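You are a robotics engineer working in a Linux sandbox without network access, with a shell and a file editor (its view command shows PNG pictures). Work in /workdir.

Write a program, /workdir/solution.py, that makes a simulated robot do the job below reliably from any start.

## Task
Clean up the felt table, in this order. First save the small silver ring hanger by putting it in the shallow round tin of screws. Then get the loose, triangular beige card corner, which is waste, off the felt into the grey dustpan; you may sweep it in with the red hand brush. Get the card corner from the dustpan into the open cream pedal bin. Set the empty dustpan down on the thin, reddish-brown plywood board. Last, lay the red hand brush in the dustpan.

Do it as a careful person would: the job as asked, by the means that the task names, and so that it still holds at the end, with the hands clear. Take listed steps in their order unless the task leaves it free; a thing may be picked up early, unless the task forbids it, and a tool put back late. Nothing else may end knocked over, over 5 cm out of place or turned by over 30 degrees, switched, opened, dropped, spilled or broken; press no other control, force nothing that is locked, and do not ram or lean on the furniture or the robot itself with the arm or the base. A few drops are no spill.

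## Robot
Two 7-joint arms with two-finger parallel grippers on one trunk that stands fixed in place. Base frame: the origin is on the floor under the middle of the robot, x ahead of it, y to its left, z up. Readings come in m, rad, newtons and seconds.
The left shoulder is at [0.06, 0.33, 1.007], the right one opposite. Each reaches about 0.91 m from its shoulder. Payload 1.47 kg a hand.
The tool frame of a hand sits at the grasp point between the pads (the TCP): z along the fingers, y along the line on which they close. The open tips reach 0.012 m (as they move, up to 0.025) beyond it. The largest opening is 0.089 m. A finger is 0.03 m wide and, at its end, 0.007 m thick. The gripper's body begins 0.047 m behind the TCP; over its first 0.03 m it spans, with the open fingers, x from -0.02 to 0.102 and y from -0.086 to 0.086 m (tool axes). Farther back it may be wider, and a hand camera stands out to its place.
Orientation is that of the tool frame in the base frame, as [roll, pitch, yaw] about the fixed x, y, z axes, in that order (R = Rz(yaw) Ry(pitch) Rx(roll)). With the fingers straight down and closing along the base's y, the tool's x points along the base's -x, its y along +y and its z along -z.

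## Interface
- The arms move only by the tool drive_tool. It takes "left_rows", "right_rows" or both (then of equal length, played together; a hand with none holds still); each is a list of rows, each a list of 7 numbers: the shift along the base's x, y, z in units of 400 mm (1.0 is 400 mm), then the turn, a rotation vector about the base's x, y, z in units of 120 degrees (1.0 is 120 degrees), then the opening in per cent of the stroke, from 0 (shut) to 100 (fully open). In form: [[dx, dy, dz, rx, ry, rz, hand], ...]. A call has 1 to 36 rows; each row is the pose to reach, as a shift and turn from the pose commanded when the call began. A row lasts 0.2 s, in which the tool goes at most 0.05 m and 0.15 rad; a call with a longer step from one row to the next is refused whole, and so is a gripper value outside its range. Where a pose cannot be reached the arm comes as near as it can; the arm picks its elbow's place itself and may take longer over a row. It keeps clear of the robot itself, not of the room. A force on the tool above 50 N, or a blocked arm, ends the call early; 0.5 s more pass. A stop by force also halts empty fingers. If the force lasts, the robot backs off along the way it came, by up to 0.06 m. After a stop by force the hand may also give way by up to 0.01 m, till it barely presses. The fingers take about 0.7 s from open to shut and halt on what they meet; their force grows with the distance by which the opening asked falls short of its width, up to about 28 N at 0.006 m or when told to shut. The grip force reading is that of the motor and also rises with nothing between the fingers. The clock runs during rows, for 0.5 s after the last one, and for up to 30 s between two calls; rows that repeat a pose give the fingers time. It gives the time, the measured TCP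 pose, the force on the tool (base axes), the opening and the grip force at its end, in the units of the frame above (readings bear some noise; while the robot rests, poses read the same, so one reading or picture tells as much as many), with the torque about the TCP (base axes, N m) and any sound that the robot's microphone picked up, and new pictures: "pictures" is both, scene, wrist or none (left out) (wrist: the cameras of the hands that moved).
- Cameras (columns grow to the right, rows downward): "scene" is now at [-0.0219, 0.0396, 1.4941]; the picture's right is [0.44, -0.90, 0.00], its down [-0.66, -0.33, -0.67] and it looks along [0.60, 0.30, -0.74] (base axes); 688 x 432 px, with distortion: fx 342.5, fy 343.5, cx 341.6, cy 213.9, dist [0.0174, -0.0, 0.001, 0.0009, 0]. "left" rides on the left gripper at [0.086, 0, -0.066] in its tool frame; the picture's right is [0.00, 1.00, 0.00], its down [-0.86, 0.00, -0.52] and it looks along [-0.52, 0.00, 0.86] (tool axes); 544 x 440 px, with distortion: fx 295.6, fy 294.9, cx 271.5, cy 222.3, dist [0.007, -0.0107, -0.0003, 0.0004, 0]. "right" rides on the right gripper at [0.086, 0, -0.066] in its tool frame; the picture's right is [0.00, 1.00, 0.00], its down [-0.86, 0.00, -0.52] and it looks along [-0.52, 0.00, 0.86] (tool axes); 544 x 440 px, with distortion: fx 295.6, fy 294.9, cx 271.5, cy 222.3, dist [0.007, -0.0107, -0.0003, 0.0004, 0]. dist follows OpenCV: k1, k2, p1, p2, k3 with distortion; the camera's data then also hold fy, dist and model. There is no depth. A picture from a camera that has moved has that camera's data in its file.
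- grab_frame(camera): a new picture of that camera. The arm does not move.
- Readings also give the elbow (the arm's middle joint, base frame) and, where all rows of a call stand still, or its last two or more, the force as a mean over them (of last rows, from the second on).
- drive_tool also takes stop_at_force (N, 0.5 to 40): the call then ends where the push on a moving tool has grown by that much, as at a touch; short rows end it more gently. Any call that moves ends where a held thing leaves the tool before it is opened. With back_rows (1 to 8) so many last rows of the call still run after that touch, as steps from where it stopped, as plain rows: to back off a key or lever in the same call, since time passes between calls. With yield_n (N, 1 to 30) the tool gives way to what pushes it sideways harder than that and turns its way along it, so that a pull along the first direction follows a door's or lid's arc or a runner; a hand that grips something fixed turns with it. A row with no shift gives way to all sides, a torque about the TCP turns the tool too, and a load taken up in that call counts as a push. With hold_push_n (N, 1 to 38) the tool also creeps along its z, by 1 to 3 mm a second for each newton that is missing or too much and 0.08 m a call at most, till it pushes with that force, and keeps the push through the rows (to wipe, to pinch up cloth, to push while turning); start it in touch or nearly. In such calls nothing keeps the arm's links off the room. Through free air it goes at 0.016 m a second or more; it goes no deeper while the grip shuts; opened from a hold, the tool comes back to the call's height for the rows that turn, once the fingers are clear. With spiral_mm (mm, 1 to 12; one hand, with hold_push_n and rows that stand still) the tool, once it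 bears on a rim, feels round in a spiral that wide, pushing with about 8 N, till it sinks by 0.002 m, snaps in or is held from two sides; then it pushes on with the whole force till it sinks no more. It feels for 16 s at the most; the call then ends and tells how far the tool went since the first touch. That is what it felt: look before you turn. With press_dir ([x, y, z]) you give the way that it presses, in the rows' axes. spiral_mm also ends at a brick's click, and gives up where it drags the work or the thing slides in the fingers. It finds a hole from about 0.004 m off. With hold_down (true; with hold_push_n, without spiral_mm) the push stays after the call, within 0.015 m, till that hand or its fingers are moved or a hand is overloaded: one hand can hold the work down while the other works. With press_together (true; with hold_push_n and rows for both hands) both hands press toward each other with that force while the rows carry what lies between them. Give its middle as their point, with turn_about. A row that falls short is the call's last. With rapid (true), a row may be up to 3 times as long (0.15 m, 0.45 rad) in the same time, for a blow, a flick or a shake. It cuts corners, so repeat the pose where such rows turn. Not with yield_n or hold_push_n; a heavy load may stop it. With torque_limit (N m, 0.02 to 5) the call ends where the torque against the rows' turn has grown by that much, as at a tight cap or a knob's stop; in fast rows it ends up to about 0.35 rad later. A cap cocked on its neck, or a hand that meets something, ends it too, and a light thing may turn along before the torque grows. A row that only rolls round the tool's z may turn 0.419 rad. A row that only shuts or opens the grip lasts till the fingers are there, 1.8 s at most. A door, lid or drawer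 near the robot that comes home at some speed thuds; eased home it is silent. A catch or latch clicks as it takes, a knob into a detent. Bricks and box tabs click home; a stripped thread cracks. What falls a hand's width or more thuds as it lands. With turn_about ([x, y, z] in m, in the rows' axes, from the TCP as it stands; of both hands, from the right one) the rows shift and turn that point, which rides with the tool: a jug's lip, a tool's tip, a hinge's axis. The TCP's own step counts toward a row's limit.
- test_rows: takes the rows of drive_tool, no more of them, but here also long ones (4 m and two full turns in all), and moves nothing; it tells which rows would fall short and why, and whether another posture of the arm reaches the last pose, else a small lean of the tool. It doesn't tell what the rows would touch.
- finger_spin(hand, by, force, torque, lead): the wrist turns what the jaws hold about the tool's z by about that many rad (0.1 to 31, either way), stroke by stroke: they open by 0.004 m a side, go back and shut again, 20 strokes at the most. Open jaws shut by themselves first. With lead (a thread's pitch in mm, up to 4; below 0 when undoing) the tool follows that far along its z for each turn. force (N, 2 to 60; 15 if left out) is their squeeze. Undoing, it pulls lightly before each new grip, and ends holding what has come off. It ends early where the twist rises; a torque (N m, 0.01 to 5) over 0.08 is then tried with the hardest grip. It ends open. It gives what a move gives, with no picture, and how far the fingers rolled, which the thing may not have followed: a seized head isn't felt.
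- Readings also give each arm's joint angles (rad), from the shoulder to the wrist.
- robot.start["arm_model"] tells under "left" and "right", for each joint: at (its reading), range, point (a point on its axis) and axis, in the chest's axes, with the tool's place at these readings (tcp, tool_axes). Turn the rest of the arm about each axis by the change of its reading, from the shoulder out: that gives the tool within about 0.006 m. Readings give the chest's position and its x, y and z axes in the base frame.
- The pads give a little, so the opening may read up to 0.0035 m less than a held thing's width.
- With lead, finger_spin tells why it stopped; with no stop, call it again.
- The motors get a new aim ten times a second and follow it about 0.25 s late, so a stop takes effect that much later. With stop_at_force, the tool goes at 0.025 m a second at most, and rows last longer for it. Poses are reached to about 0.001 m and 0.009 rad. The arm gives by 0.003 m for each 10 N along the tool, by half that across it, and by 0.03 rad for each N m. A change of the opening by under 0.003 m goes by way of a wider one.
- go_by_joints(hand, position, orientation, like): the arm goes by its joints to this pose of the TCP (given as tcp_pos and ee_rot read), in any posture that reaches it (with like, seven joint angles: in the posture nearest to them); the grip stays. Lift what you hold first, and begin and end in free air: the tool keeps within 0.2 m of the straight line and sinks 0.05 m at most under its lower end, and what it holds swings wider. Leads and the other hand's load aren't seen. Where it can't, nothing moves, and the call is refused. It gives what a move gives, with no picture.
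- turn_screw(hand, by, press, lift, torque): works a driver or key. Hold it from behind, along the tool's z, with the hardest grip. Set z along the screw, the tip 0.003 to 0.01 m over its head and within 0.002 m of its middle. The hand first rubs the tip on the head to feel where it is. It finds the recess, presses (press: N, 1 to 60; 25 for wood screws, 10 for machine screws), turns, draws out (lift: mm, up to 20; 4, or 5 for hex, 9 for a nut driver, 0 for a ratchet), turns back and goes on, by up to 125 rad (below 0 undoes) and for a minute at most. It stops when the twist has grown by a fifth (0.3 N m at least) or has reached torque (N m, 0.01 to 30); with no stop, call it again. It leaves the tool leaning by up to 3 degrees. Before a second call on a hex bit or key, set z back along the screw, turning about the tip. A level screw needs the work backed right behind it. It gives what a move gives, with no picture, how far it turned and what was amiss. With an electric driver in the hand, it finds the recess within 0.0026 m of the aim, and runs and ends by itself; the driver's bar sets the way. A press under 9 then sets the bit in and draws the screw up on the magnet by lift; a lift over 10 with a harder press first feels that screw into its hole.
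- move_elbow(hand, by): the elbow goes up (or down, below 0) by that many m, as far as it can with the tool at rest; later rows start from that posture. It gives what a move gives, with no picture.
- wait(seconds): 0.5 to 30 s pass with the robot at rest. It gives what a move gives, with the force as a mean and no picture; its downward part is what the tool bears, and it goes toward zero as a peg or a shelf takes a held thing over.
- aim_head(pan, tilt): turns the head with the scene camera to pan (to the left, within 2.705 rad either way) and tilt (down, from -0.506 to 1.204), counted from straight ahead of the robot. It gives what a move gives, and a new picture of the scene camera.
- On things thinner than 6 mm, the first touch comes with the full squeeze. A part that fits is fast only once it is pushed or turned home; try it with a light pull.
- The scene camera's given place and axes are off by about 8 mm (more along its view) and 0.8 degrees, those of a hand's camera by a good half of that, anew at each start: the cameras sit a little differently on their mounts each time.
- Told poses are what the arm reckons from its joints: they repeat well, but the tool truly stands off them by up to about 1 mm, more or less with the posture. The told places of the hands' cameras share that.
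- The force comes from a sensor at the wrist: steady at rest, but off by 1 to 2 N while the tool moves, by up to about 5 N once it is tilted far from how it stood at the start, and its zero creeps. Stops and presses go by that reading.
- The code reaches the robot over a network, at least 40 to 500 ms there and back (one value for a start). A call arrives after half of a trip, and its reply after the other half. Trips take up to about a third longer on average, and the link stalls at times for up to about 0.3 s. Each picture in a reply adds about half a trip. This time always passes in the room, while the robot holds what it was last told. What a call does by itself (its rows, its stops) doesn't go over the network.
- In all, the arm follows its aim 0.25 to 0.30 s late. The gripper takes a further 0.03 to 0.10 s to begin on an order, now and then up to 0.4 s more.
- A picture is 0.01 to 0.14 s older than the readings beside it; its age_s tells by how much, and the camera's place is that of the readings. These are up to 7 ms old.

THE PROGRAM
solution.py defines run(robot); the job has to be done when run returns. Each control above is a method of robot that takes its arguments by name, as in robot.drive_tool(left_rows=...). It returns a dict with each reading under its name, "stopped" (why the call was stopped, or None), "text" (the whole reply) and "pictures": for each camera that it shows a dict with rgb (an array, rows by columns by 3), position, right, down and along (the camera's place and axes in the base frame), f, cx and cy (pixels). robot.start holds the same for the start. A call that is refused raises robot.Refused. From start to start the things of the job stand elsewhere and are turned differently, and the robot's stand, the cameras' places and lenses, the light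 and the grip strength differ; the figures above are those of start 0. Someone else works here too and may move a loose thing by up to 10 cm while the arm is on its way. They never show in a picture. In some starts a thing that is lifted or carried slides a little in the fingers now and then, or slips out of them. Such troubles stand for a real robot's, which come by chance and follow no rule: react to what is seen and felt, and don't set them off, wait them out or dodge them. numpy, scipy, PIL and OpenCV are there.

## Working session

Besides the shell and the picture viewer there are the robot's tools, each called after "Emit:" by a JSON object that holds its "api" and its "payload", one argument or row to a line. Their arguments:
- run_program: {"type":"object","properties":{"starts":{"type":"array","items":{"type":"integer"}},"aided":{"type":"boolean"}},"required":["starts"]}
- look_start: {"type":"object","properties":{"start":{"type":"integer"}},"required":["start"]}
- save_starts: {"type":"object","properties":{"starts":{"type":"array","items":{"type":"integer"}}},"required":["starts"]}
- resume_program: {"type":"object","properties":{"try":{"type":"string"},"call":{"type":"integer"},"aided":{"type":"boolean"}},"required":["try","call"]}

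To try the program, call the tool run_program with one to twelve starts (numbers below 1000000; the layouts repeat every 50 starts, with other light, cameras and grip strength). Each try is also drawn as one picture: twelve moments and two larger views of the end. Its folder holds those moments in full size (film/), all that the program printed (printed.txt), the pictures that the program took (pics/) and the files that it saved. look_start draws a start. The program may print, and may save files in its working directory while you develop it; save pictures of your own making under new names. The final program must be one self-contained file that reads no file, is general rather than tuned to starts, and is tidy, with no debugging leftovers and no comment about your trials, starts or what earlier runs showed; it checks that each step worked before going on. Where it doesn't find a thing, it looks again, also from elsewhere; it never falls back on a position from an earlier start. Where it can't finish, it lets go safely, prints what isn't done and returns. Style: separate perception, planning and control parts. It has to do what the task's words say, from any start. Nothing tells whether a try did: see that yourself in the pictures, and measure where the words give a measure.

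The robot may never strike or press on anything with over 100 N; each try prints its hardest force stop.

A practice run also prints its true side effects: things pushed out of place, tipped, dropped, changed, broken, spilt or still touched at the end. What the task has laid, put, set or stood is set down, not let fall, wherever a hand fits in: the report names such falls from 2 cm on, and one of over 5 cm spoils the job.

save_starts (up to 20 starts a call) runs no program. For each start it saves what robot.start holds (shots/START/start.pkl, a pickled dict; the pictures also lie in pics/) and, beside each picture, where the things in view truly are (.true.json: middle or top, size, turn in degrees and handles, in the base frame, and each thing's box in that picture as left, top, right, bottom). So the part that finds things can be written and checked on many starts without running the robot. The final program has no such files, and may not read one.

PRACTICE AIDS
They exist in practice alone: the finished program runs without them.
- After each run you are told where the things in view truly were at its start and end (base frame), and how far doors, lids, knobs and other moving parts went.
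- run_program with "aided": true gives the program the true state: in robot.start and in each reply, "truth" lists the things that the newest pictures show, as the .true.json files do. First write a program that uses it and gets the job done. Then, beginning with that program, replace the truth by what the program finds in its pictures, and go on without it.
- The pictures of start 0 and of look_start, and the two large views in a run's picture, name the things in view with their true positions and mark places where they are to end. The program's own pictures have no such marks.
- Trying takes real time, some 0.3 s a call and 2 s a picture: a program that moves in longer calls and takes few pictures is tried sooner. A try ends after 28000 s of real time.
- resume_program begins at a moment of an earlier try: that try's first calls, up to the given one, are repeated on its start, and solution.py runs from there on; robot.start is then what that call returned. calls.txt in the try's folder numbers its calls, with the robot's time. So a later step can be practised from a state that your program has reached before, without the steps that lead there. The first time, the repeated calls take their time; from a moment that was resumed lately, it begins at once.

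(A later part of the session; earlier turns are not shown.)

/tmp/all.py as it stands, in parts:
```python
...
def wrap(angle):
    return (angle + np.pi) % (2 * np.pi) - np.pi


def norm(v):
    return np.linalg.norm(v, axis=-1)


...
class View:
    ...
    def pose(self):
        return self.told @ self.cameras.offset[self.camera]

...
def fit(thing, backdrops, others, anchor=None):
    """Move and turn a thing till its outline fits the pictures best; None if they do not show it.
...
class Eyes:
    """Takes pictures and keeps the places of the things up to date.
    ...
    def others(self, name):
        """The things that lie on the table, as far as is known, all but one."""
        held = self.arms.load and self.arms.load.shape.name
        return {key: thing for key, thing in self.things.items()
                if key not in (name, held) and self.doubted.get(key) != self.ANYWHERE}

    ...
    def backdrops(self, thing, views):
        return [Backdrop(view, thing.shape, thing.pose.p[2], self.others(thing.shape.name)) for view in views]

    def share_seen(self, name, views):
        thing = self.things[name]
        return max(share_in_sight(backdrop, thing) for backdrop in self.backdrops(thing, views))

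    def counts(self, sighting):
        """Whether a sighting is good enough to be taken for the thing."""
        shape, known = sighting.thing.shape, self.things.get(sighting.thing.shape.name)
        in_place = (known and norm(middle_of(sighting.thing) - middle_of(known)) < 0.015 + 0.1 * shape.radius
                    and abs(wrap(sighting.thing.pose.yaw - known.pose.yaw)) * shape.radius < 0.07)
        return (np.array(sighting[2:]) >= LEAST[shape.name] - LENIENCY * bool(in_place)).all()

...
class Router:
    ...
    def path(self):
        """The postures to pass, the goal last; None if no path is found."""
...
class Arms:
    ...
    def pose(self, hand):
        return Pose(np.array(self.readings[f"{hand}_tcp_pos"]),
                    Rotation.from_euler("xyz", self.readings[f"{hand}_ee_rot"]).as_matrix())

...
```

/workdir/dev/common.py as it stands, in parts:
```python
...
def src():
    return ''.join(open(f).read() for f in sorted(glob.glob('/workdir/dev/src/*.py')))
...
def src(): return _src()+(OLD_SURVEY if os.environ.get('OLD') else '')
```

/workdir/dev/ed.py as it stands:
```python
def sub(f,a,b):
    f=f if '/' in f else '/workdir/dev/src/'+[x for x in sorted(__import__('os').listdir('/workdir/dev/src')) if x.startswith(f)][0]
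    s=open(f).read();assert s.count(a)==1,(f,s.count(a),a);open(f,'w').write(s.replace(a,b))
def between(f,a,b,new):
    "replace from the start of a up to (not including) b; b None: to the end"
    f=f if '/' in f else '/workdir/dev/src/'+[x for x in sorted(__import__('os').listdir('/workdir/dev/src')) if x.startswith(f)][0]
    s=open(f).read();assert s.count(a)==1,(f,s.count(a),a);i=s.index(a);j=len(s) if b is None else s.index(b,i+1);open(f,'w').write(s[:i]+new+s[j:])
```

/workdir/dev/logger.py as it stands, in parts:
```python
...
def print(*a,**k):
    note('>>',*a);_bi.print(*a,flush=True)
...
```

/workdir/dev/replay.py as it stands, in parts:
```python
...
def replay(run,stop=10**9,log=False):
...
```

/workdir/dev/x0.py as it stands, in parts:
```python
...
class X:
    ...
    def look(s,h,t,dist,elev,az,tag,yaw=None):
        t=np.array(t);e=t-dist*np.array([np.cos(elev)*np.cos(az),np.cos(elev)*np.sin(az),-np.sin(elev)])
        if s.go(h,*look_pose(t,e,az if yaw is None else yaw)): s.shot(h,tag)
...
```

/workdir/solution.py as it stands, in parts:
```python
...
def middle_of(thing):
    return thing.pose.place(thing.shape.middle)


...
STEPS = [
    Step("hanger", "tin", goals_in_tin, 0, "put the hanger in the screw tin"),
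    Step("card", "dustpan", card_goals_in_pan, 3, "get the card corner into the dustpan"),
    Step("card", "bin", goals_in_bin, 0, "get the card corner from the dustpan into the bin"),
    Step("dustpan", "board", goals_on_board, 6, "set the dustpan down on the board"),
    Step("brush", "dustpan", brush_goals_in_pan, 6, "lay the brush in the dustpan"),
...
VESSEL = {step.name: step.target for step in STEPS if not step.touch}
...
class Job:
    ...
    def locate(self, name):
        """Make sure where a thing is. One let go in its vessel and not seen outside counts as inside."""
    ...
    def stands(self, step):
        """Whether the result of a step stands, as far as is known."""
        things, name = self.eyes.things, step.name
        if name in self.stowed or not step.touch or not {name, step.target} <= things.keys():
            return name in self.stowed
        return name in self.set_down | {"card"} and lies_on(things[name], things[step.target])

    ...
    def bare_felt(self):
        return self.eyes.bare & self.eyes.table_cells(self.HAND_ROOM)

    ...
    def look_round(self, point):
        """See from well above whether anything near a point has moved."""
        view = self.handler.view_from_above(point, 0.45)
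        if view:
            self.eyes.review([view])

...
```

Emit:
{"api": "run_program", "payload": {
  "starts": [0,46,44,100,200,196,246,250],
  "aided": true
}}

```text
start 0: the program ran to its end; ended at 535 s after 256 calls; force stops 0; side effects: none; picture: runs/055_start0/film.png
truly, at the start (base frame, m): picture hanger middle [0.69, 0.18, 0.807], turned 0.0 degrees; screw tin middle [0.669, -0.216, 0.807], turned 58.0 degrees; card corner middle [0.406, -0.177, 0.813], turned -137.0 degrees; dustpan middle [0.57, 0.088, 0.832], turned -90.0 degrees; pedal bin middle [0.527, 0.447, 0.972], turned 156.0 degrees; plywood backing board middle [0.9, 0.15, 0.802], turned -90.0 degrees; hand brush middle [0.959, 0.549, 0.839], turned 154.0 degrees; pedal bin lid middle [0.468, 0.311, 1.274], turned to 94.0 degrees (shut 0.0, open 94.0)
truly, at the end (base frame, m): picture hanger middle [0.67, -0.221, 0.813], turned -14.0 degrees; screw tin middle [0.669, -0.216, 0.807], turned 58.0 degrees; dustpan middle [0.884, 0.135, 0.836], turned -89.0 degrees; pedal bin middle [0.536, 0.442, 0.972], turned 159.0 degrees; plywood backing board middle [0.9, 0.15, 0.802], turned -90.0 degrees; hand brush middle [0.928, 0.088, 0.847], turned 179.0 degrees; pedal bin lid middle [0.484, 0.304, 1.274], turned to 94.0 degrees (shut 0.0, open 94.0)
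truly, parts that move: pedal bin lid turns from 0 (shut) to 94 (open) degrees: 94 at the start, 94 to 94 on the way, 94 at the end; stapler base turns from 170 (shut) to 0 (open) degrees: 0.2 at the start, 0.2 to 0.2 on the way, 0.2 at the end; stapler handle turns from 0 (shut) to 8 (open) degrees: -0 at the start, -0 to -0 on the way, -0 at the end; pedal turns from 0 (shut) to 6 (open) degrees: -0 at the start, -0 to -0 on the way, -0 at the end
Trying again: the way down is not free.
Trying again: the dustpan cannot be brought to its place like this.
Trying again: something has moved.
SLIDE left 0.34 [-0.003 -0.16   0.   ]
relay brush direct 4.0 None 0s
SLIDE left 0.22 [-0.002  0.156  0.   ]
relay dustpan direct 12.0 None 0s
Trying again: no hand can take the dustpan to the board.
The table is cleaned up.

start 46: the program ran to its end; ended at 374 s after 189 calls; force stops 0; side effects: none; picture: runs/055_start46/film.png
truly, at the start (base frame, m): picture hanger middle [0.64, 0.13, 0.807], turned 0.0 degrees; screw tin middle [0.592, -0.213, 0.807], turned 72.0 degrees; card corner middle [0.357, -0.211, 0.813], turned -168.0 degrees; dustpan middle [0.52, 0.038, 0.832], turned -90.0 degrees; pedal bin middle [0.495, 0.414, 0.972], turned -160.0 degrees; plywood backing board middle [0.871, 0.096, 0.802], turned -91.0 degrees; hand brush middle [1.053, 0.453, 0.839], turned -167.0 degrees; pedal bin lid middle [0.547, 0.275, 1.274], turned to 94.0 degrees (shut 0.0, open 94.0)
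truly, at the end (base frame, m): picture hanger middle [0.597, -0.216, 0.813], turned -78.0 degrees; screw tin middle [0.592, -0.213, 0.807], turned 72.0 degrees; card corner middle [0.506, 0.411, 0.837], turned -102.0 degrees; dustpan middle [0.871, 0.098, 0.836], turned -91.0 degrees; pedal bin middle [0.496, 0.409, 0.972], turned -159.0 degrees; plywood backing board middle [0.871, 0.096, 0.802], turned -91.0 degrees; hand brush middle [0.906, 0.066, 0.846], turned -150.0 degrees; pedal bin lid middle [0.549, 0.271, 1.274], turned to 94.0 degrees (shut 0.0, open 94.0); pedal middle [0.442, 0.549, 0.839], turned to -0.0 degrees (shut 0.0, open 6.0)
truly, parts that move: pedal bin lid turns from 0 (shut) to 94 (open) degrees: 94 at the start, 94 to 94 on the way, 94 at the end; pedal turns from 0 (shut) to 6 (open) degrees: -0 at the start, -0 to -0 on the way, -0 at the end; stapler base turns from 170 (shut) to 0 (open) degrees: 0.2 at the start, 0.2 to 0.2 on the way, 0.2 at the end; stapler handle turns from 0 (shut) to 8 (open) degrees: -0 at the start, -0 to -0 on the way, -0 at the end
SLIDE left 0.1 [ 0.064 -0.189  0.   ]
SLIDE left 0.2 [-0.069  0.185  0.   ]
The table is cleaned up.

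start 44: the program ran to its end; ended at 228 s after 126 calls; force stops 0; side effects: none; picture: runs/055_start44/film.png
truly, at the start (base frame, m): picture hanger middle [0.539, 0.43, 0.807], turned 0.0 degrees; screw tin middle [0.554, 0.015, 0.807], turned -119.0 degrees; card corner middle [0.443, -0.131, 0.813], turned -171.0 degrees; dustpan middle [0.42, 0.338, 0.832], turned -90.0 degrees; pedal bin middle [0.332, 0.684, 0.972], turned 177.0 degrees; plywood backing board middle [0.766, 0.429, 0.802], turned 88.0 degrees; hand brush middle [0.816, 0.737, 0.839], turned 156.0 degrees; pedal bin lid middle [0.325, 0.536, 1.274], turned to 94.0 degrees (shut 0.0, open 94.0)
truly, at the end (base frame, m): picture hanger middle [0.562, 0.011, 0.813], turned -55.0 degrees; screw tin middle [0.554, 0.015, 0.807], turned -119.0 degrees; dustpan middle [0.765, 0.428, 0.836], turned 88.0 degrees; pedal bin middle [0.332, 0.684, 0.972], turned 177.0 degrees; plywood backing board middle [0.766, 0.429, 0.802], turned 88.0 degrees; hand brush middle [0.772, 0.442, 0.848], turned 140.0 degrees; pedal bin lid middle [0.325, 0.536, 1.274], turned to 94.0 degrees (shut 0.0, open 94.0)
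truly, parts that move: pedal bin lid turns from 0 (shut) to 94 (open) degrees: 94 at the start, 94 to 94 on the way, 94 at the end; stapler base turns from 170 (shut) to 0 (open) degrees: 0.2 at the start, 0.2 to 0.2 on the way, 0.2 at the end; stapler handle turns from 0 (shut) to 8 (open) degrees: -0 at the start, -0 to -0 on the way, -0 at the end; pedal turns from 0 (shut) to 6 (open) degrees: -0 at the start, -0 to -0 on the way, -0 at the end
The table is cleaned up.

start 100: the program ran to its end; ended at 575 s after 299 calls; force stops 0; side effects: none; picture: runs/055_start100/film.png
truly, at the start (base frame, m): picture hanger middle [0.689, 0.18, 0.807], turned 0.0 degrees; screw tin middle [0.669, -0.216, 0.807], turned 58.0 degrees; card corner middle [0.406, -0.177, 0.813], turned -137.0 degrees; dustpan middle [0.57, 0.088, 0.832], turned -90.0 degrees; pedal bin middle [0.527, 0.447, 0.972], turned 156.0 degrees; plywood backing board middle [0.9, 0.15, 0.802], turned -90.0 degrees; hand brush middle [0.959, 0.55, 0.839], turned 154.0 degrees; pedal bin lid middle [0.468, 0.312, 1.274], turned to 94.0 degrees (shut 0.0, open 94.0)
truly, at the end (base frame, m): picture hanger middle [0.67, -0.22, 0.811], turned -75.0 degrees; screw tin middle [0.669, -0.216, 0.807], turned 58.0 degrees; dustpan middle [0.886, 0.134, 0.836], turned 90.0 degrees; pedal bin middle [0.538, 0.44, 0.972], turned 163.0 degrees; plywood backing board middle [0.9, 0.15, 0.802], turned -90.0 degrees; hand brush middle [0.918, 0.216, 0.847], turned -149.0 degrees; pedal bin lid middle [0.494, 0.298, 1.274], turned to 94.0 degrees (shut 0.0, open 94.0)
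truly, parts that move: pedal bin lid turns from 0 (shut) to 94 (open) degrees: 94 at the start, 94 to 94 on the way, 94 at the end; stapler base turns from 170 (shut) to 0 (open) degrees: 0.2 at the start, 0.2 to 0.2 on the way, 0.2 at the end; stapler handle turns from 0 (shut) to 8 (open) degrees: -0 at the start, -0 to -0 on the way, -0 at the end; pedal turns from 0 (shut) to 6 (open) degrees: -0 at the start, -0 to -0 on the way, -0 at the end
Trying again: something has moved.
SLIDE left 0.38 [-0.006 -0.2    0.   ]
relay brush direct 12.0 left c3.9 g1.4 x0.08 lean 41 roll -30 17s
SLIDE left 0.2 [-0.001  0.189  0.   ]
Trying again: the way down is not free.
SLIDE left 0.35 [0.003 0.188 0.   ]
The table is cleaned up.

start 200: the program ran to its end; ended at 373 s after 208 calls; force stops 0; side effects: none; picture: runs/055_start200/film.png
truly, at the start (base frame, m): picture hanger middle [0.689, 0.18, 0.807], turned 0.0 degrees; screw tin middle [0.669, -0.216, 0.807], turned 58.0 degrees; card corner middle [0.406, -0.177, 0.813], turned -137.0 degrees; dustpan middle [0.57, 0.088, 0.832], turned -90.0 degrees; pedal bin middle [0.527, 0.447, 0.972], turned 156.0 degrees; plywood backing board middle [0.9, 0.15, 0.802], turned -90.0 degrees; hand brush middle [0.959, 0.55, 0.839], turned 154.0 degrees; pedal bin lid middle [0.468, 0.312, 1.274], turned to 94.0 degrees (shut 0.0, open 94.0)
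truly, at the end (base frame, m): screw tin middle [0.669, -0.216, 0.807], turned 58.0 degrees; card corner middle [0.547, 0.449, 0.837], turned -35.0 degrees; dustpan middle [0.884, 0.136, 0.836], turned -90.0 degrees; pedal bin middle [0.536, 0.44, 0.972], turned 157.0 degrees; plywood backing board middle [0.9, 0.15, 0.802], turned -90.0 degrees; hand brush middle [0.93, 0.075, 0.835], turned 161.0 degrees; pedal bin lid middle [0.479, 0.303, 1.274], turned to 94.0 degrees (shut 0.0, open 94.0)
truly, parts that move: pedal bin lid turns from 0 (shut) to 94 (open) degrees: 94 at the start, 94 to 94 on the way, 94 at the end; stapler base turns from 170 (shut) to 0 (open) degrees: 0.2 at the start, 0.2 to 0.2 on the way, 0.2 at the end; stapler handle turns from 0 (shut) to 8 (open) degrees: -0 at the start, -0 to -0 on the way, -0 at the end; pedal turns from 0 (shut) to 6 (open) degrees: -0 at the start, -0 to -0 on the way, -0 at the end
Trying again: the way down is not free.
SLIDE left 0.3 [-0.004 -0.16   0.   ]
SLIDE left 0.25 [-0.001  0.155  0.   ]
The table is cleaned up.

start 196: the program ran to its end; ended at 395 s after 211 calls; force stops 0; side effects: none; picture: runs/055_start196/film.png
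truly, at the start (base frame, m): picture hanger middle [0.64, 0.13, 0.807], turned 0.0 degrees; screw tin middle [0.592, -0.213, 0.807], turned 72.0 degrees; card corner middle [0.357, -0.211, 0.813], turned -168.0 degrees; dustpan middle [0.52, 0.038, 0.832], turned -90.0 degrees; pedal bin middle [0.495, 0.414, 0.972], turned -160.0 degrees; plywood backing board middle [0.871, 0.096, 0.802], turned -91.0 degrees; hand brush middle [1.053, 0.453, 0.839], turned -167.0 degrees; pedal bin lid middle [0.547, 0.275, 1.274], turned to 94.0 degrees (shut 0.0, open 94.0)
truly, at the end (base frame, m): picture hanger middle [0.6, -0.218, 0.813], turned -58.0 degrees; screw tin middle [0.592, -0.213, 0.807], turned 72.0 degrees; card corner middle [0.499, 0.426, 0.837], turned -74.0 degrees; dustpan middle [0.867, 0.098, 0.836], turned -90.0 degrees; pedal bin middle [0.495, 0.408, 0.972], turned -160.0 degrees; plywood backing board middle [0.871, 0.096, 0.802], turned -91.0 degrees; hand brush middle [0.902, 0.081, 0.846], turned -150.0 degrees; pedal bin lid middle [0.547, 0.269, 1.274], turned to 94.0 degrees (shut 0.0, open 94.0); pedal middle [0.444, 0.548, 0.839], turned to -0.0 degrees (shut 0.0, open 6.0)
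truly, parts that move: pedal bin lid turns from 0 (shut) to 94 (open) degrees: 94 at the start, 94 to 94 on the way, 94 at the end; pedal turns from 0 (shut) to 6 (open) degrees: -0 at the start, -0 to -0 on the way, -0 at the end; stapler base turns from 170 (shut) to 0 (open) degrees: 0.2 at the start, 0.2 to 0.2 on the way, 0.2 at the end; stapler handle turns from 0 (shut) to 8 (open) degrees: -0 at the start, -0 to -0 on the way, -0 at the end
SLIDE left 0.11 [ 0.028 -0.198  0.   ]
SLIDE left 0.2 [-0.028  0.188  0.   ]
The table is cleaned up.

start 246: the program ran to its end; ended at 514 s after 283 calls; force stops 0; side effects: none; picture: runs/055_start246/film.png
truly, at the start (base frame, m): picture hanger middle [0.64, 0.13, 0.807], turned 0.0 degrees; screw tin middle [0.592, -0.213, 0.807], turned 72.0 degrees; card corner middle [0.357, -0.211, 0.813], turned -168.0 degrees; dustpan middle [0.52, 0.038, 0.832], turned -90.0 degrees; pedal bin middle [0.495, 0.414, 0.972], turned -160.0 degrees; plywood backing board middle [0.871, 0.096, 0.802], turned -91.0 degrees; hand brush middle [1.053, 0.453, 0.839], turned -167.0 degrees; pedal bin lid middle [0.547, 0.275, 1.274], turned to 94.0 degrees (shut 0.0, open 94.0)
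truly, at the end (base frame, m): picture hanger middle [0.594, -0.212, 0.811], turned -81.0 degrees; screw tin middle [0.592, -0.213, 0.807], turned 72.0 degrees; card corner middle [0.502, 0.419, 0.837], turned -75.0 degrees; dustpan middle [0.876, 0.098, 0.836], turned -91.0 degrees; pedal bin middle [0.497, 0.407, 0.972], turned -158.0 degrees; plywood backing board middle [0.871, 0.096, 0.802], turned -91.0 degrees; hand brush middle [0.91, 0.063, 0.846], turned -151.0 degrees; pedal bin lid middle [0.552, 0.269, 1.274], turned to 94.0 degrees (shut 0.0, open 94.0); pedal middle [0.442, 0.546, 0.839], turned to -0.0 degrees (shut 0.0, open 6.0)
truly, parts that move: pedal bin lid turns from 0 (shut) to 94 (open) degrees: 94 at the start, 94 to 94 on the way, 94 at the end; pedal turns from 0 (shut) to 6 (open) degrees: -0 at the start, -0 to -0 on the way, -0 at the end; stapler base turns from 170 (shut) to 0 (open) degrees: 0.2 at the start, 0.2 to 0.2 on the way, 0.2 at the end; stapler handle turns from 0 (shut) to 8 (open) degrees: -0 at the start, -0 to -0 on the way, -0 at the end
Trying again: the way down is not free.
Trying again: the dustpan slipped out of the fingers.
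SLIDE left 0.1 [ 0.062 -0.19   0.   ]
Trying again: the way down is not free.
SLIDE left 0.13 [ 0.062 -0.19   0.   ]
SLIDE left 0.15 [-0.064  0.175  0.   ]
The table is cleaned up.

start 250: the program ran to its end; ended at 407 s after 239 calls; force stops 0; side effects: none; picture: runs/055_start250/film.png
truly, at the start (base frame, m): picture hanger middle [0.69, 0.18, 0.807], turned 0.0 degrees; screw tin middle [0.669, -0.216, 0.807], turned 58.0 degrees; card corner middle [0.406, -0.177, 0.813], turned -137.0 degrees; dustpan middle [0.57, 0.088, 0.832], turned -90.0 degrees; pedal bin middle [0.527, 0.447, 0.972], turned 156.0 degrees; plywood backing board middle [0.9, 0.15, 0.802], turned -90.0 degrees; hand brush middle [0.959, 0.549, 0.839], turned 154.0 degrees; pedal bin lid middle [0.468, 0.311, 1.274], turned to 94.0 degrees (shut 0.0, open 94.0)
truly, at the end (base frame, m): screw tin middle [0.669, -0.216, 0.807], turned 58.0 degrees; card corner middle [0.595, 0.475, 0.837], turned -4.0 degrees; dustpan middle [0.885, 0.134, 0.836], turned -90.0 degrees; pedal bin middle [0.536, 0.44, 0.972], turned 158.0 degrees; plywood backing board middle [0.9, 0.15, 0.802], turned -90.0 degrees; hand brush middle [0.931, 0.103, 0.846], turned 179.0 degrees; pedal bin lid middle [0.482, 0.302, 1.274], turned to 94.0 degrees (shut 0.0, open 94.0)
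truly, parts that move: pedal bin lid turns from 0 (shut) to 94 (open) degrees: 94 at the start, 94 to 94 on the way, 94 at the end; stapler base turns from 170 (shut) to 0 (open) degrees: 0.2 at the start, 0.2 to 0.2 on the way, 0.2 at the end; stapler handle turns from 0 (shut) to 8 (open) degrees: -0 at the start, -0 to -0 on the way, -0 at the end; pedal turns from 0 (shut) to 6 (open) degrees: -0 at the start, -0 to -0 on the way, -0 at the end
Trying again: the way down is not free.
Trying again: the dustpan cannot be brought to its place like this.
SLIDE left 0.3 [-0.005 -0.16   0.   ]
relay brush direct 4.7 None 0s
SLIDE left 0.17 [0.    0.152 0.   ]
The table is cleaned up.
```

```bash
cd /workdir/dev; python3 verdict.py 055 2>&1 | cut -c1-220; grep -n "SLIDE left 0.22" -A90 ../runs/055_start0/log.txt | grep -v "go_by" | cut -c1-200; grep -h -A16 "SLIDE" ../runs/055_start{46,100,200}/log.txt | grep -c STOP; grep -h "\[bin" ../runs/055_start*/log.txt | cut -c1-170
```

```text
055_start0 hang(-4 -3 z13 y-72 t37) card(-16 -42 z27 y156 t90) dust(15 -16 z36 y1 t0) brus(48 43 z47 y-92 t1) bin moved 10
055_start100 hang(-3 -3 z11 y-133 t2) card(-75 121 z37 y105 t180) dust(16 -14 z36 y-180 t0) brus(82 -32 z47 y121 t0) bin moved 13
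055_start196 hang(-2 -9 z13 y-130 t50) card(-10 -16 z37 y86 t0) dust(-2 -4 z36 y1 t0) brus(17 35 z46 y-60 t1) bin moved 6
055_start200 hang(10 -21 z13 y-97 t50) card(-7 -13 z37 y168 t0) dust(14 -16 z36 y0 t0) brus(61 46 z35 y-109 t74) bin moved 11
055_start246 hang(2 -2 z11 y-153 t2) card(-9 -9 z37 y83 t0) dust(-2 5 z36 y0 t0) brus(34 35 z46 y-60 t0) bin moved 7
055_start250 hang(2 -15 z15 y-52 t54) card(-42 -55 z37 y-162 t0) dust(16 -15 z36 y0 t0) brus(31 46 z46 y-91 t0) bin moved 11
055_start44 hang(-0 9 z13 y64 t50) card(36 17 z37 y-26 t0) dust(-1 1 z36 y0 t0) brus(14 -7 z48 y52 t78)
055_start46 hang(-1 -6 z13 y-150 t50) card(-10 2 z37 y57 t0) dust(-2 -0 z36 y0 t0) brus(31 36 z46 y-59 t1) bin moved 5
350:>> SLIDE left 0.22 [-0.002  0.156  0.   ]
351-222  461.4 drive l p[ 0.766 -0.02   0.982] w0.0605 g0 F[ 0.2 -0.2  0. ] 
352-  route 3 0.03 [0.031 0.074] 0.8s
360-230    0.0 grab_ left
361-  find bin 2/-0
362-231  479.9 drive l p[0.575 0.4   1.171] w0.0605 g0 F[ 0.  -0.3  0.5] 
363-232    0.0 grab_ left
364-  find bin 1/-0
365-233  483.4 drive l p[0.574 0.404 1.131] w0.0605 g0 F[ 0.  -0.5  0.5] 
366-234  486.4 drive l p[0.573 0.4   1.131] w0.0084 g28 F[-6.3 -5.6  2.4] 
367-235  493.8 drive l p[0.579 0.551 1.132] w0.0079 g28 F[ 0.1 -8.3  1.9]  [card (0.566, 0.476, 0.827, -45.0, 90) rel[ 0.057 -0.077  0.299]] [bin (0.536, 0.442, 0.973, 159.0, 0) rel[ 0.034 -0.118  0.1
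368-236  496.4 drive l p[0.579 0.551 1.132] w0.0601 g0 F[-0.1 -0.2  0.4] 
369-237  498.7 drive l p[0.577 0.557 1.246] w0.0601 g0 F[-0.3 -0.1  0.2] 
370-===== look bin None
371-238    0.0 grab_ left
372-  find bin 2/-1
373-239  501.0 aim_h 
374-  transfer None 0.0s
375-  transfer None 0.0s
376->> relay dustpan direct 12.0 None 0s
377-  vantage [0.89  0.086 0.836] 0.45 left 0.1s
378-240  503.0 drive l p[0.577 0.556 1.246] w0.0889 g0 F[-0.1 -0.3  0.3] 
379-  route 3 0.03 [-0.003  0.08 ] 0.5s
386-247    0.0 grab_ left
387-  find dustpan 8/-1
388->> Trying again: no hand can take the dustpan to the board.
389-===== end None None
390-  route 5 0.03 [0.08  0.059] 0.5s
399-256  534.3 aim_h 
400->> The table is cleaned up.
0
182  372.5 drive l p[0.575 0.398 1.131] w0.0088 g28 F[ 1.4  5.9 -0.9]  [card (0.561, 0.325, 0.827, -46.0, 90) rel[ 0.136 -0.076  0.272]] [bin (0.53, 0.291, 0.972, 159.0, 
235  493.8 drive l p[0.579 0.551 1.132] w0.0079 g28 F[ 0.1 -8.3  1.9]  [card (0.566, 0.476, 0.827, -45.0, 90) rel[ 0.057 -0.077  0.299]] [bin (0.536, 0.442, 0.973, 159.0,
177  327.1 drive l p[0.574 0.365 1.132] w0.0077 g29 F[ 0.5 11.9  0.8]  [card (0.574, 0.302, 0.839, -92.0, 180) rel[ 0.048 -0.061  0.29 ]] [bin (0.527, 0.257, 0.973, 160.0
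285  552.5 drive l p[0.581 0.549 1.131] w0.0077 g28 F[-1.7 -8.2  0.4]  [bin (0.538, 0.44, 0.973, 163.0, 0) rel[ 0.072 -0.119  0.139]]
141  269.1 drive l p[0.481 0.335 1.136] w0.0075 g28 F[-2.8 12.2  3. ]  [card (0.526, 0.249, 0.84, -71.0, 1) rel[0.008 0.101 0.294]] [bin (0.525, 0.228, 0.975, -157.0, 1) 
142  271.8 drive l p[0.482 0.332 1.132] w0.0597 g0 F[-0.1  0.  -0.1]  [card (0.528, 0.24, 0.837, -71.0, 0) rel[0.008 0.104 0.294]] [bin (0.526, 0.221, 0.972, -157.0, 0) r
201  380.9 drive l p[0.457 0.519 1.131] w0.0081 g28 F[-0.8 -8.2  1.5]  [card (0.499, 0.426, 0.837, -74.0, 0) rel[0.013 0.101 0.294]] [bin (0.495, 0.408, 0.972, -160.0, 0)
143  250.8 drive l p[0.58  0.553 1.131] w0.0097 g28 F[-7.4 -5.   1.2]  [bin (0.527, 0.449, 0.973, 156.0, 0) rel[ 0.044 -0.115  0.153]]
144  258.3 drive l p[0.574 0.399 1.132] w0.0080 g28 F[-0.6  6.2 -0.8]  [card (0.54, 0.3, 0.837, -32.0, 0) rel[ 0.067 -0.108  0.286]] [bin (0.529, 0.291, 0.972, 160.0, 0) 
199  359.2 drive l p[0.58  0.549 1.132] w0.0084 g28 F[-2.  -6.8  1.1]  [card (0.547, 0.449, 0.837, -35.0, 0) rel[-0.063  0.108  0.287]] [bin (0.536, 0.44, 0.972, 157.0, 0
213  386.8 drive l p[0.518 0.341 1.131] w0.0081 g28 F[-2.9 10.4 -0.7]  [card (0.564, 0.246, 0.838, -74.0, 0) rel[-0.06   0.108  0.286]] [bin (0.56, 0.232, 0.973, -157.0, 
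274  501.3 drive l p[0.459 0.517 1.132] w0.0075 g28 F[-0.4 -8.2  1. ]  [card (0.502, 0.419, 0.837, -75.0, 0) rel[0.013 0.106 0.295]] [bin (0.497, 0.407, 0.972, -158.0, 0)
177  299.1 drive l p[0.575 0.403 1.131] w0.0084 g28 F[-0.9  8.4 -2. ]  [card (0.587, 0.329, 0.838, -4.0, 0) rel[ 0.035 -0.065  0.293]] [bin (0.528, 0.295, 0.973, 158.0, 0
231  395.0 drive l p[0.582 0.549 1.131] w0.0084 g28 F[-2.1 -9.4 -0.2]  [card (0.595, 0.475, 0.838, -4.0, 0) rel[-0.032  0.065  0.294]] [bin (0.537, 0.44, 0.973, 158.0, 0)
128  259.1 drive l p[0.52  0.341 1.132] w0.0081 g28 F[-4.8  5.9 -0.8]  [card (0.569, 0.233, 0.837, -101.0, 0) rel[0.012 0.119 0.294]] [bin (0.561, 0.23, 0.972, -158.0, 0)
180  359.8 drive l p[0.457 0.521 1.131] w0.0081 g28 F[-0.1 -6.1  1.1]  [card (0.506, 0.411, 0.837, -102.0, 0) rel[0.014 0.118 0.295]] [bin (0.496, 0.409, 0.972, -159.0, 0
```

View /workdir/runs/055_start200/film.png

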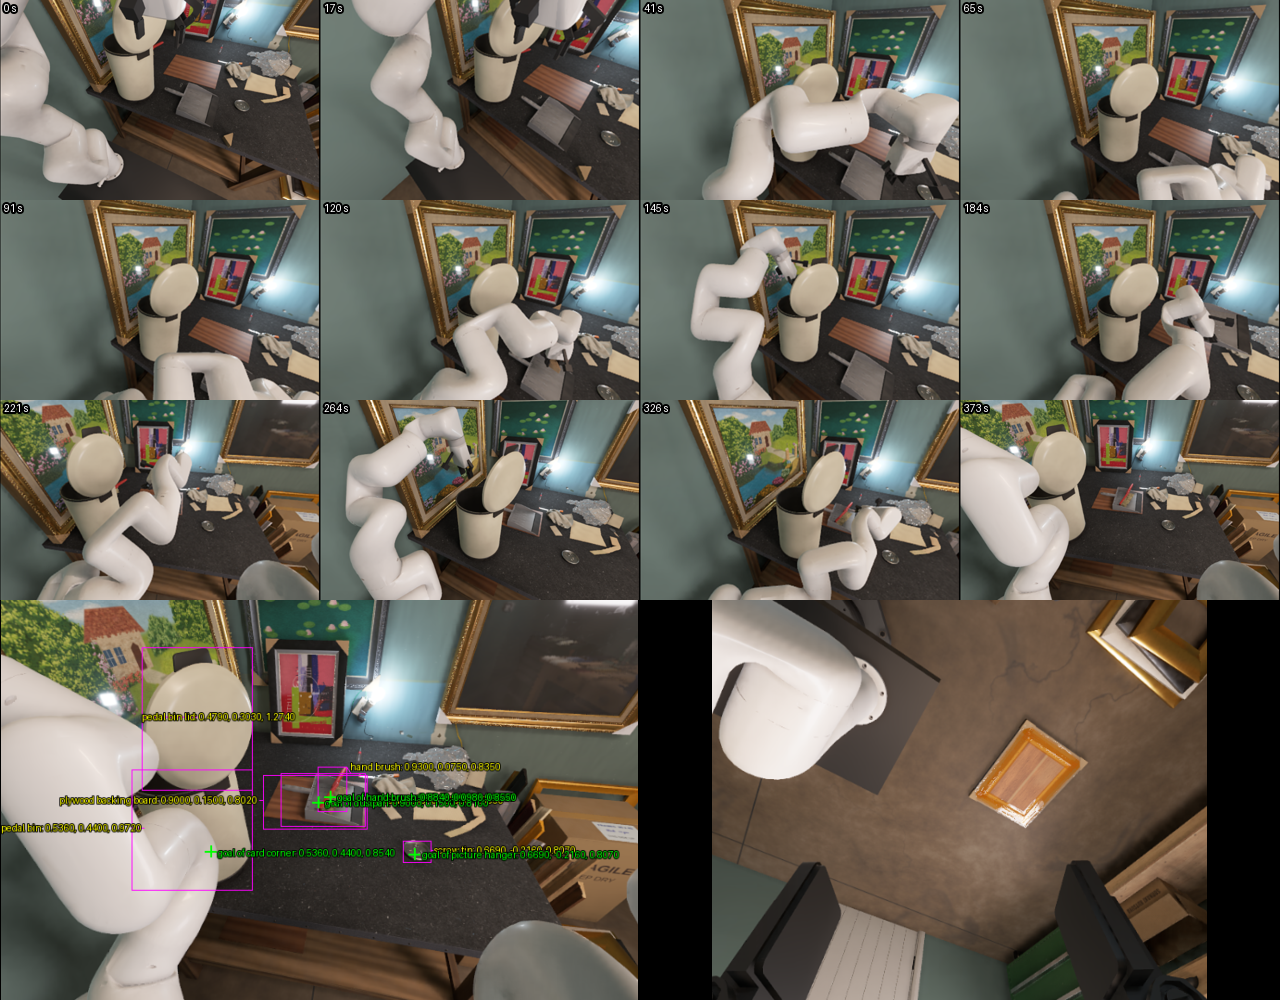

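```bash
cd /workdir/dev; cat > trev.py <<'EOF'
import sys,os;sys.path.insert(0,'/workdir/dev')
import common,replay
from common import *
extra='''
_rv=Eyes.review
def rv(self,views,but=None):
    b=dict(self.things);_rv(self,views,but)
    ch=[(n,(t.pose.p-b[n].pose.p).round(3)[:2].tolist(),round(float(np.degrees(wrap(t.pose.yaw-b[n].pose.yaw))))) for n,t in self.things.items() if n in b and norm(t.pose.p-b[n].pose.p)>.008]
    if ch: print('REVIEW',self.arms.robot.k,[v.close for v in views],ch)
    if self.arms.robot.k==239:
        for n in('dustpan','board'):
            t=b[n];bd=self.backdrops(t,views);s=fit(t,bd,self.others(n),t.pose);print(n,t.pose.p,s and (s.thing.pose.p,s[1:]),self.share_seen(n,views),self.counts(s))
        print(self.arms.robot.R[239][2]['pictures']['scene']['file'])
Eyes.review=rv
'''
base=common.src();replay.src=lambda:base+extra
replay.replay(sys.argv[1],stop=int(sys.argv[2]))
EOF
export OMP_NUM_THREADS=1; timeout 400 python3 trev.py 055_start0 241 2>&1 | cut -c1-300
```

```text
Trying again: the way down is not free.
Trying again: the dustpan cannot be brought to its place like this.
Trying again: something has moved.
REVIEW 239 [False] [('dustpan', [0.01, -0.047], 0), ('brush', [-0.025, 0.002], 1)]
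dustpan [0.88011246 0.13306761 0.804     ] (array([0.8881122 , 0.08965674, 0.804     ]), (np.float64(2000.7509802006073), np.float64(0.8146261592154733), np.float64(0.6911160787979989), 0.8269230723381042)) 0.7596153616905212 True
board [0.89547081 0.14971364 0.8       ] (array([0.89544399, 0.15196348, 0.8       ]), (np.float64(1825.7631043732918), np.float64(0.7623897722657621), np.float64(0.8946842717898401), 0.4848484992980957)) 0.4848484992980957 True
/workdir/runs/055_start0/pics/275_scene.png
stopped at (241, 'go_by_joints')
```

```bash
cd /workdir/dev; python3 -c "
import cv2
im=cv2.imread('/workdir/runs/055_start0/pics/275_scene.png');cv2.imwrite('/tmp/v1.png',cv2.resize(im,None,fx=1.6,fy=1.6,interpolation=cv2.INTER_CUBIC))"; sed -n 35,168p src/35*.py
```

```text
class Backdrop:
    """What one picture would show without a certain thing, and where that thing would be hidden."""

    def __init__(self, view, shape, level, others):
        above = level + shape.highs[:, 2].max() / 3
        self.view, self.open = view, view.free & ~view.shadow(others.values(), above)
        self.match = view.likeness("felt")
        parts = [Part(pose.place(part.points), part.colour) for other, pose in others.values() for part in other.parts]
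        for points, colour in parts:
            if points[:, 2].max() <= above + 0.004:
                area = np.zeros(view.size, np.uint8)
                paint(area, view.outline(view.pose.local(points)), 1)
                self.match = np.maximum(self.match, area * view.likeness(colour.split()[0]))
        if shape is HANGER:
            self.match = self.match * (1 - view.likeness("mirror"))

    def evidence(self, colour):
        """How much each pixel speaks for a colour rather than for the backdrop, from -1 to 1."""
        if colour.endswith(" or shade"):
            return np.maximum(self.evidence(colour.split()[0]), 0)
        like = self.view.likeness(colour)
        return (like - np.maximum(self.match, 1 - like)) * self.open


class Window:
    """The part of a picture round a thing, scaled to suit the thing's size."""

    def __init__(self, backdrop, thing):
        self.backdrop, self.view, self.camera, self.shape = backdrop, backdrop.view, backdrop.view.pose, thing.shape
        radius, middle = self.shape.radius, thing.pose.place(self.shape.middle)
        self.rim = np.clip(0.3 * radius, 0.008, 0.02)
        low, high = self.shape.lows.min(0) - 0.03, self.shape.highs.max(0) + 0.03
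        bounds = drum((0.24, 0), (0.24, high[2])) if self.shape is BIN else box(*np.ravel((low, high), "F"))
        span = self.view.outline(self.camera.local(thing.pose.place(bounds)))
        limits = np.array(self.view.size[::-1]) - 1
        self.low, high = np.clip([span.min(0), span.max(0)] if span is not None else np.zeros((2, 2)), 0, limits)
        self.depth = max(self.camera.local(middle)[2], 0.1)
        self.scale = min(self.depth / self.view.focal[0] / max(radius / 70, 0.0006), 3.0)
        self.size = tuple(((high - self.low) * self.scale).astype(int) + 1)
        self.colours = sorted({part.colour for part in self.shape.parts})
        self.evidence = [self.cut(backdrop.evidence(colour)) for colour in self.colours]

    def cut(self, image):
        image = np.asarray(image, np.float32)
        to_image = np.column_stack([np.eye(2) / self.scale, self.low])
        return cv2.warpAffine(blur(image, 0.4 / self.scale) if self.scale < 0.7 else image, to_image, self.size,
                              flags=cv2.INTER_LINEAR | cv2.WARP_INVERSE_MAP)

    def labels(self, pose):
        """For each pixel, which of the thing's colours it would show: 1, 2, ..., or 0 for none."""
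        seen_from = self.camera.inverse() @ pose
        labels = np.zeros(self.size[::-1], np.uint8)
        for k in np.argsort(-norm(seen_from.place(self.shape.lows + self.shape.highs) + seen_from.p)):
            points, colour = self.shape.parts[k]
            outline = self.view.outline(seen_from.place(points))
            if outline is not None:
                paint(labels, (outline - self.low) * self.scale, 1 + self.colours.index(colour))
        return labels

    def score(self, pose):
        """The evidence for a pose, in pixels of the picture."""
        labels = self.labels(pose)
        return sum(evidence[labels == k + 1].sum() for k, evidence in enumerate(self.evidence)) / self.scale ** 2

    def tally(self, pose):
        """The pixels in sight within the outline and how many fit, and the same for a rim round it."""
        labels, in_sight = self.labels(pose), self.cut(self.backdrop.open) > 0.5
        fitting = 0.0
        for k, colour in enumerate(self.colours):
            fits = self.cut(self.view.likeness(colour)) if colour == "dark" else (self.evidence[k] + 1) / 2
            fitting += fits[(labels == k + 1) & in_sight].sum()
        if "red" in self.colours:  # Without any red, bristles may as well be scraps of cardboard.
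            fitting = min(fitting, 12 * self.cut(self.view.likeness("red"))[(labels > 0) & in_sight].sum())
        rim = self.rim * self.view.focal[0] / self.depth * self.scale
        away = cv2.distanceTransform((labels == 0).astype(np.uint8), cv2.DIST_L2, 3)
        around = (away > 0.3 * rim) & (away < 1.3 * rim) & in_sight
        clear = self.cut(self.backdrop.match)[around].sum()
        return np.array([np.count_nonzero(labels * in_sight), fitting, around.sum(), clear]) / self.scale ** 2


class EdgeWindow:
    """A close picture of a large thing, judged by its edges; the thing may seem a little larger or smaller."""

    OFFSETS = np.linspace(-0.012, 0.012, 25)
    SIZES = np.array([0.97, 0.985, 1.0, 1.015])
    BREADTH = 20

    def __init__(self, backdrop, thing):
        self.backdrop, self.view, self.camera = backdrop, backdrop.view, backdrop.view.pose
        edges, middle = thing.shape.edges, thing.shape.edges.mean((0, 1))
        self.edges = middle + (edges - middle) * self.SIZES[:, None, None, None]
        self.lengthwise = abs(edges[:, 1] - edges[:, 0]).argmax(1) == 0
        self.field = np.dstack([*self.view.edges, np.ones(self.view.size)]).astype(np.float32)
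        self.field *= grow(backdrop.open, -2)[..., None]

    def responses(self, pose):
        """For each size and edge, the pixels in sight and how many lie on a like edge at each sideways offset."""
        ends = (self.camera.inverse() @ pose).place(self.edges.reshape(-1, 2, 3))
        first, last = self.view.pixels(ends[:, 0]), self.view.pixels(ends[:, 1])
        length = norm(last - first) * (ends[..., 2].min(1) > 0.06)
        nx, ny = unit((last - first)[:, ::-1] * (1, -1) + 1e-6).T
        sideways = np.stack([nx, ny], 1) * self.view.focal[0] / np.maximum(ends[..., 2].mean(1), 0.06)[:, None]
        spots = np.linspace(first, last, 14)[1:-1, :, None] + sideways[:, None] * self.OFFSETS[:, None]
        spots = spots.reshape(12, -1, 2).astype(np.float32)
        found = cv2.remap(self.field, spots, None, cv2.INTER_LINEAR).mean(0).reshape(len(ends), -1, 3)
        alike = found[..., 0] * (ny * ny - nx * nx)[:, None] + found[..., 1] * (2 * nx * ny)[:, None]
        return ((length * found[:, len(self.OFFSETS) // 2, 2]).reshape(len(self.SIZES), -1),
                (length[:, None] * np.maximum(alike, 0)).reshape(len(self.SIZES), -1, len(self.OFFSETS)))

    def scores(self, alike):
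        return self.BREADTH * (alike * (1 - abs(self.OFFSETS) / 0.012)).max(-1).sum(-1)

    def score(self, pose):
        return self.scores(self.responses(pose)[1]).max()

    def tally(self, pose):
        """As for a window; of the edges along and across the thing, those that fit worse count."""
        in_sight, alike = self.responses(pose)
        size = self.scores(alike).argmax()
        in_sight, met = in_sight[size], alike[size][:, abs(self.OFFSETS) < 0.0025].max(1)
        fill = min((met[kind].sum() + 10) / (in_sight[kind].sum() + 15) for kind in (self.lengthwise, ~self.lengthwise))
        return self.BREADTH * in_sight.sum() * np.array([1, fill, 1, 1])


def by_edges(shape, view):
    return view.close and shape is BIN or view.camera != "scene" and shape is PAN


def share_in_sight(backdrop, thing):
    shape = thing.shape
    points = shape.edges.mean(1) if by_edges(shape, backdrop.view) else 0.8 * shape.skin + 0.2 * shape.middle
    return float(backdrop.view.sample(backdrop.open, thing.pose.place(points)[None]).mean())
```

View /tmp/v1.png

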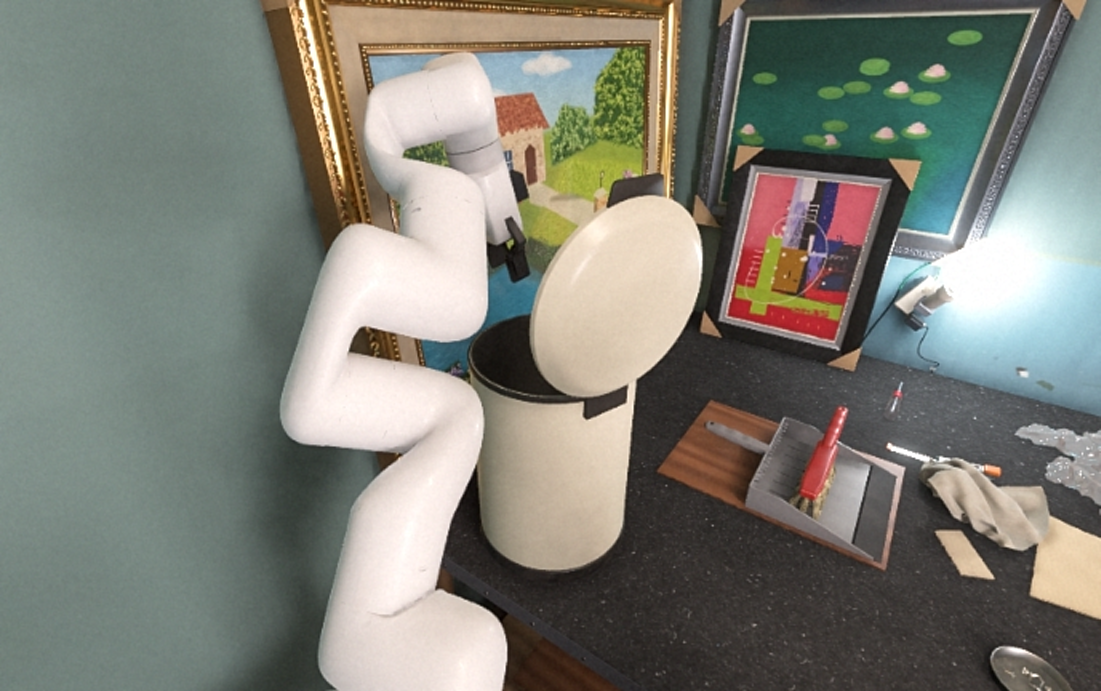

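```bash
cd /workdir/dev; python3 - <<'EOF'
import sys; sys.path.insert(0,'/workdir/dev')
from ed import *
between('70','    def next_step(self):','    def bare_felt(','''    def inspect(self, step):
        """Make sure of the places of a step's things; a result that seems undone gets a close look."""
        for looked in (False, True):
            self.locate(step.name)
            if step.name not in self.stowed:
                self.locate(step.target)
            if looked or step.name in VESSEL or step.name not in self.set_down or self.stands(step):
                return
            self.look_round(middle_of(self.eyes.things[step.name]))

    def next_step(self):
        for step in STEPS:
            if not self.arms.load:
                self.inspect(step)
            if not self.stands(step):
                return step
        return None

''')
EOF
sed -n '/def inspect/,$p' src/70*.py; cat src/*.py > /workdir/solution.py; python3 -m py_compile /workdir/solution.py; awk 'length>120' /workdir/solution.py; cp /workdir/solution.py final_v2.py; rm -rf src_v2; cp -r src src_v2
```

```text
    def inspect(self, step):
        """Make sure of the places of a step's things; a result that seems undone gets a close look."""
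        for looked in (False, True):
            self.locate(step.name)
            if step.name not in self.stowed:
                self.locate(step.target)
            if looked or step.name in VESSEL or step.name not in self.set_down or self.stands(step):
                return
            self.look_round(middle_of(self.eyes.things[step.name]))

    def next_step(self):
        for step in STEPS:
            if not self.arms.load:
                self.inspect(step)
            if not self.stands(step):
                return step
        return None

    def bare_felt(self):
        return self.eyes.bare & self.eyes.table_cells(self.HAND_ROOM)

    def spots_for(self, near, shape):
        return goals_on_felt(shape, self.eyes.CELLS, self.bare_felt(), near)

    def look_round(self, point):
        """See from well above whether anything near a point has moved."""
        view = self.handler.view_from_above(point, 0.45)
        if view:
            self.eyes.review([view])

    def make_room(self, name, gap):
        """Move the dustpan aside if it is within a gap of a small thing on the felt; True if that is done."""
        thing, pan = self.eyes.things.get(name), self.eyes.things.get("dustpan")
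        if self.arms.load or not (name in VESSEL and thing and pan) or thing.pose.p[2] > TABLE:
            return False
        if gap_to(pan.pose, middle_of(thing)) > gap:
            return False
        cells = self.eyes.CELLS
        vacated = PAN.distance(pan.pose.local(cells.points(TABLE + 0.03))) < 0.04
        spots = goals_clear_of(pan.pose, middle_of(thing), cells, self.bare_felt() | vacated)
        plan = self.handler.planner().transfer(pan, lambda shape: spots)
        if plan:
            self.take(plan)
            self.handler.put([plan.goal], 3)
            self.locate("dustpan")
        return bool(plan)

    def take(self, plan):
        name = plan.shape.name
        if name in VESSEL:
            self.set_down.discard(name)
        self.handler.take(plan)
        self.set_down.discard(name)
        self.taken_from[name] = self.eyes.things[name]

    def park(self):
        """Set the load down where it was taken or, if that is a tight place, rather on bare felt."""
        held = self.arms.carried()[0]
        before = self.taken_from[held.shape.name]
        roomy = self.eyes.table_cells(1.5 * self.HAND_ROOM)[self.eyes.CELLS.index(middle_of(before))]
        goals = [Goal(before.pose, -1.0 if roomy else 2.0)] * (before.shape is held.shape)
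        self.handler.put(by_cost(goals + self.spots_for(middle_of(held), held.shape)), 3)

    def fetch(self, step):
        """Pick up the thing of a step; where no one grasp will do, first move it to a better place."""
        thing, planner = self.eyes.things[step.name], self.handler.planner()
        goals = partial(step.goals, self.eyes.things[step.target])
        spots = partial(self.spots_for, middle_of(thing))
        plan = planner.transfer(thing, goals)
        cost = plan.cost if plan else 3 * self.RELAY_ABOVE
        relay = cost > self.RELAY_ABOVE and step.target != "bin" and planner.relay(thing, goals, spots, cost)
        if not (relay or plan) and self.make_room(step.name, 0.08):
            return
        try:
            if not (relay or plan):
                raise NoHold(f"no hand can take the {step.name} to the {step.target}")
            self.take(relay or plan)
        except NoHold:
            self.look_round(middle_of(thing))
            raise
        if relay:
            self.handler.put([relay.goal], 3)

    def brush_is_out_of_reach(self):
        """Whether the brush lies where no hand can take it, also after a closer look."""
        for looked in (False, True):
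            self.locate("brush")
            if self.handler.planner().can_take(self.eyes.things["brush"]):
                return False
            if not looked:
                self.look_round(middle_of(self.eyes.things["brush"]))
        return True

    def look_at_bin(self):
        self.eyes.review([self.eyes.from_head(middle_of(self.eyes.things["bin"]))])

    def slide_bin(self, plan):
        self.handler.slide(plan)
        self.locate("bin")
        self.look_at_bin()

    def slide_bin_aside(self, step):
        """Make way for a hand to the thing of a step; True if that is done."""
        eyes = self.eyes
        self.slides += 1
        self.look_round(eyes.things["bin"].pose.place((0, 2 * BIN_RADIUS, 0)))
        self.locate("bin")
        things = eyes.things
        goals = goals_aside(things, eyes.CELLS, eyes.bare & eyes.table_cells())
        plan = self.handler.planner().slide_aside(goals, things[step.name], partial(step.goals, things[step.target]))
        if plan:
            self.bin_home = self.bin_home or things["bin"].pose
            self.slide_bin(plan)
        return bool(plan)

    def bin_is_aside(self):
        return bool(self.bin_home) and norm(self.eyes.things["bin"].pose.p - self.bin_home.p) > 0.025

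    def slide_bin_back(self):
        self.locate("bin")
        plan = self.handler.planner().slide(Goal(self.bin_home, 0))
        if not plan:
            raise NoHold("no hand can slide the bin back")
        self.slide_bin(plan)

    def clear_the_way(self, step):
        """Move what keeps the hands from the thing of a step, if anything does; True if that is done."""
        if step.name != "brush":
            return self.make_room(step.name, 0.035)
        return self.slides < self.SLIDES and self.brush_is_out_of_reach() and self.slide_bin_aside(step)

    def work_on(self, step):
        """Bring a step one move nearer to its end."""
        load = self.arms.load
        if not load:
            if not self.clear_the_way(step):
                self.fetch(step)
        elif load.shape.name != step.name:
            self.park()
        elif not self.eyes.knows(step.target):
            self.locate(step.target)
        else:
            try:
                self.handler.put(step.goals(self.eyes.things[step.target], load.shape), step.touch, step.target)
                self.set_down.add(step.name)
            except OutOfReach:
                self.park()
                raise

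    def stand_back(self):
        """Draw the working arm in, and take a last look."""
        with suppress(Mishap):
            self.handler.rest(self.arms.hand)
        self.eyes.review([self.eyes.from_head(self.eyes.things["board"].pose.p)])

    def recover(self, mishap):
        """Count a mishap; after a knock, see whether the bin still stands where it did."""
        self.mishaps += self.MISHAPS / 3 if isinstance(mishap, Knock) else 1
        if self.mishaps >= self.MISHAPS:
            raise Trouble(f"{mishap}, and too much has gone wrong")
        print(f"Trying again: {mishap}.")
        if isinstance(mishap, Knock):
            self.look_at_bin()

    def do(self):
        self.survey()
        checked = False
        for _ in range(4 * self.MISHAPS):
            try:
                step = self.next_step()
                if step:
                    checked = False
                    self.work_on(step)
                elif self.bin_is_aside():
                    checked = False
                    self.slide_bin_back()
                elif checked:
                    return
                else:
                    self.stand_back()
                    checked = True
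            except Mishap as mishap:
                self.recover(mishap)
        raise Trouble("the results do not last")

    def give_up(self):
        """Set down whatever is held, put the bin back, and tell what is left to do."""
        for set_down in (self.park, self.park, self.handler.put_straight_down):
            with suppress(Exception):
                if self.arms.load:
                    set_down()
        for _ in range(2):
            with suppress(Exception):
                if self.bin_is_aside():
                    self.slide_bin_back()
        for step in STEPS:
            if not self.stands(step):
                print(f"Not done: {step.words}.")
        if self.bin_is_aside():
            print("Not done: slide the bin back to its place.")


def run(robot):
    job = Job(robot)
    try:
        job.do()
        print("The table is cleaned up.")
    except Exception as trouble:  # Whatever it is, nothing may be left hanging in the fingers.
        print(f"Stopping: {trouble}.")
        job.give_up()
```

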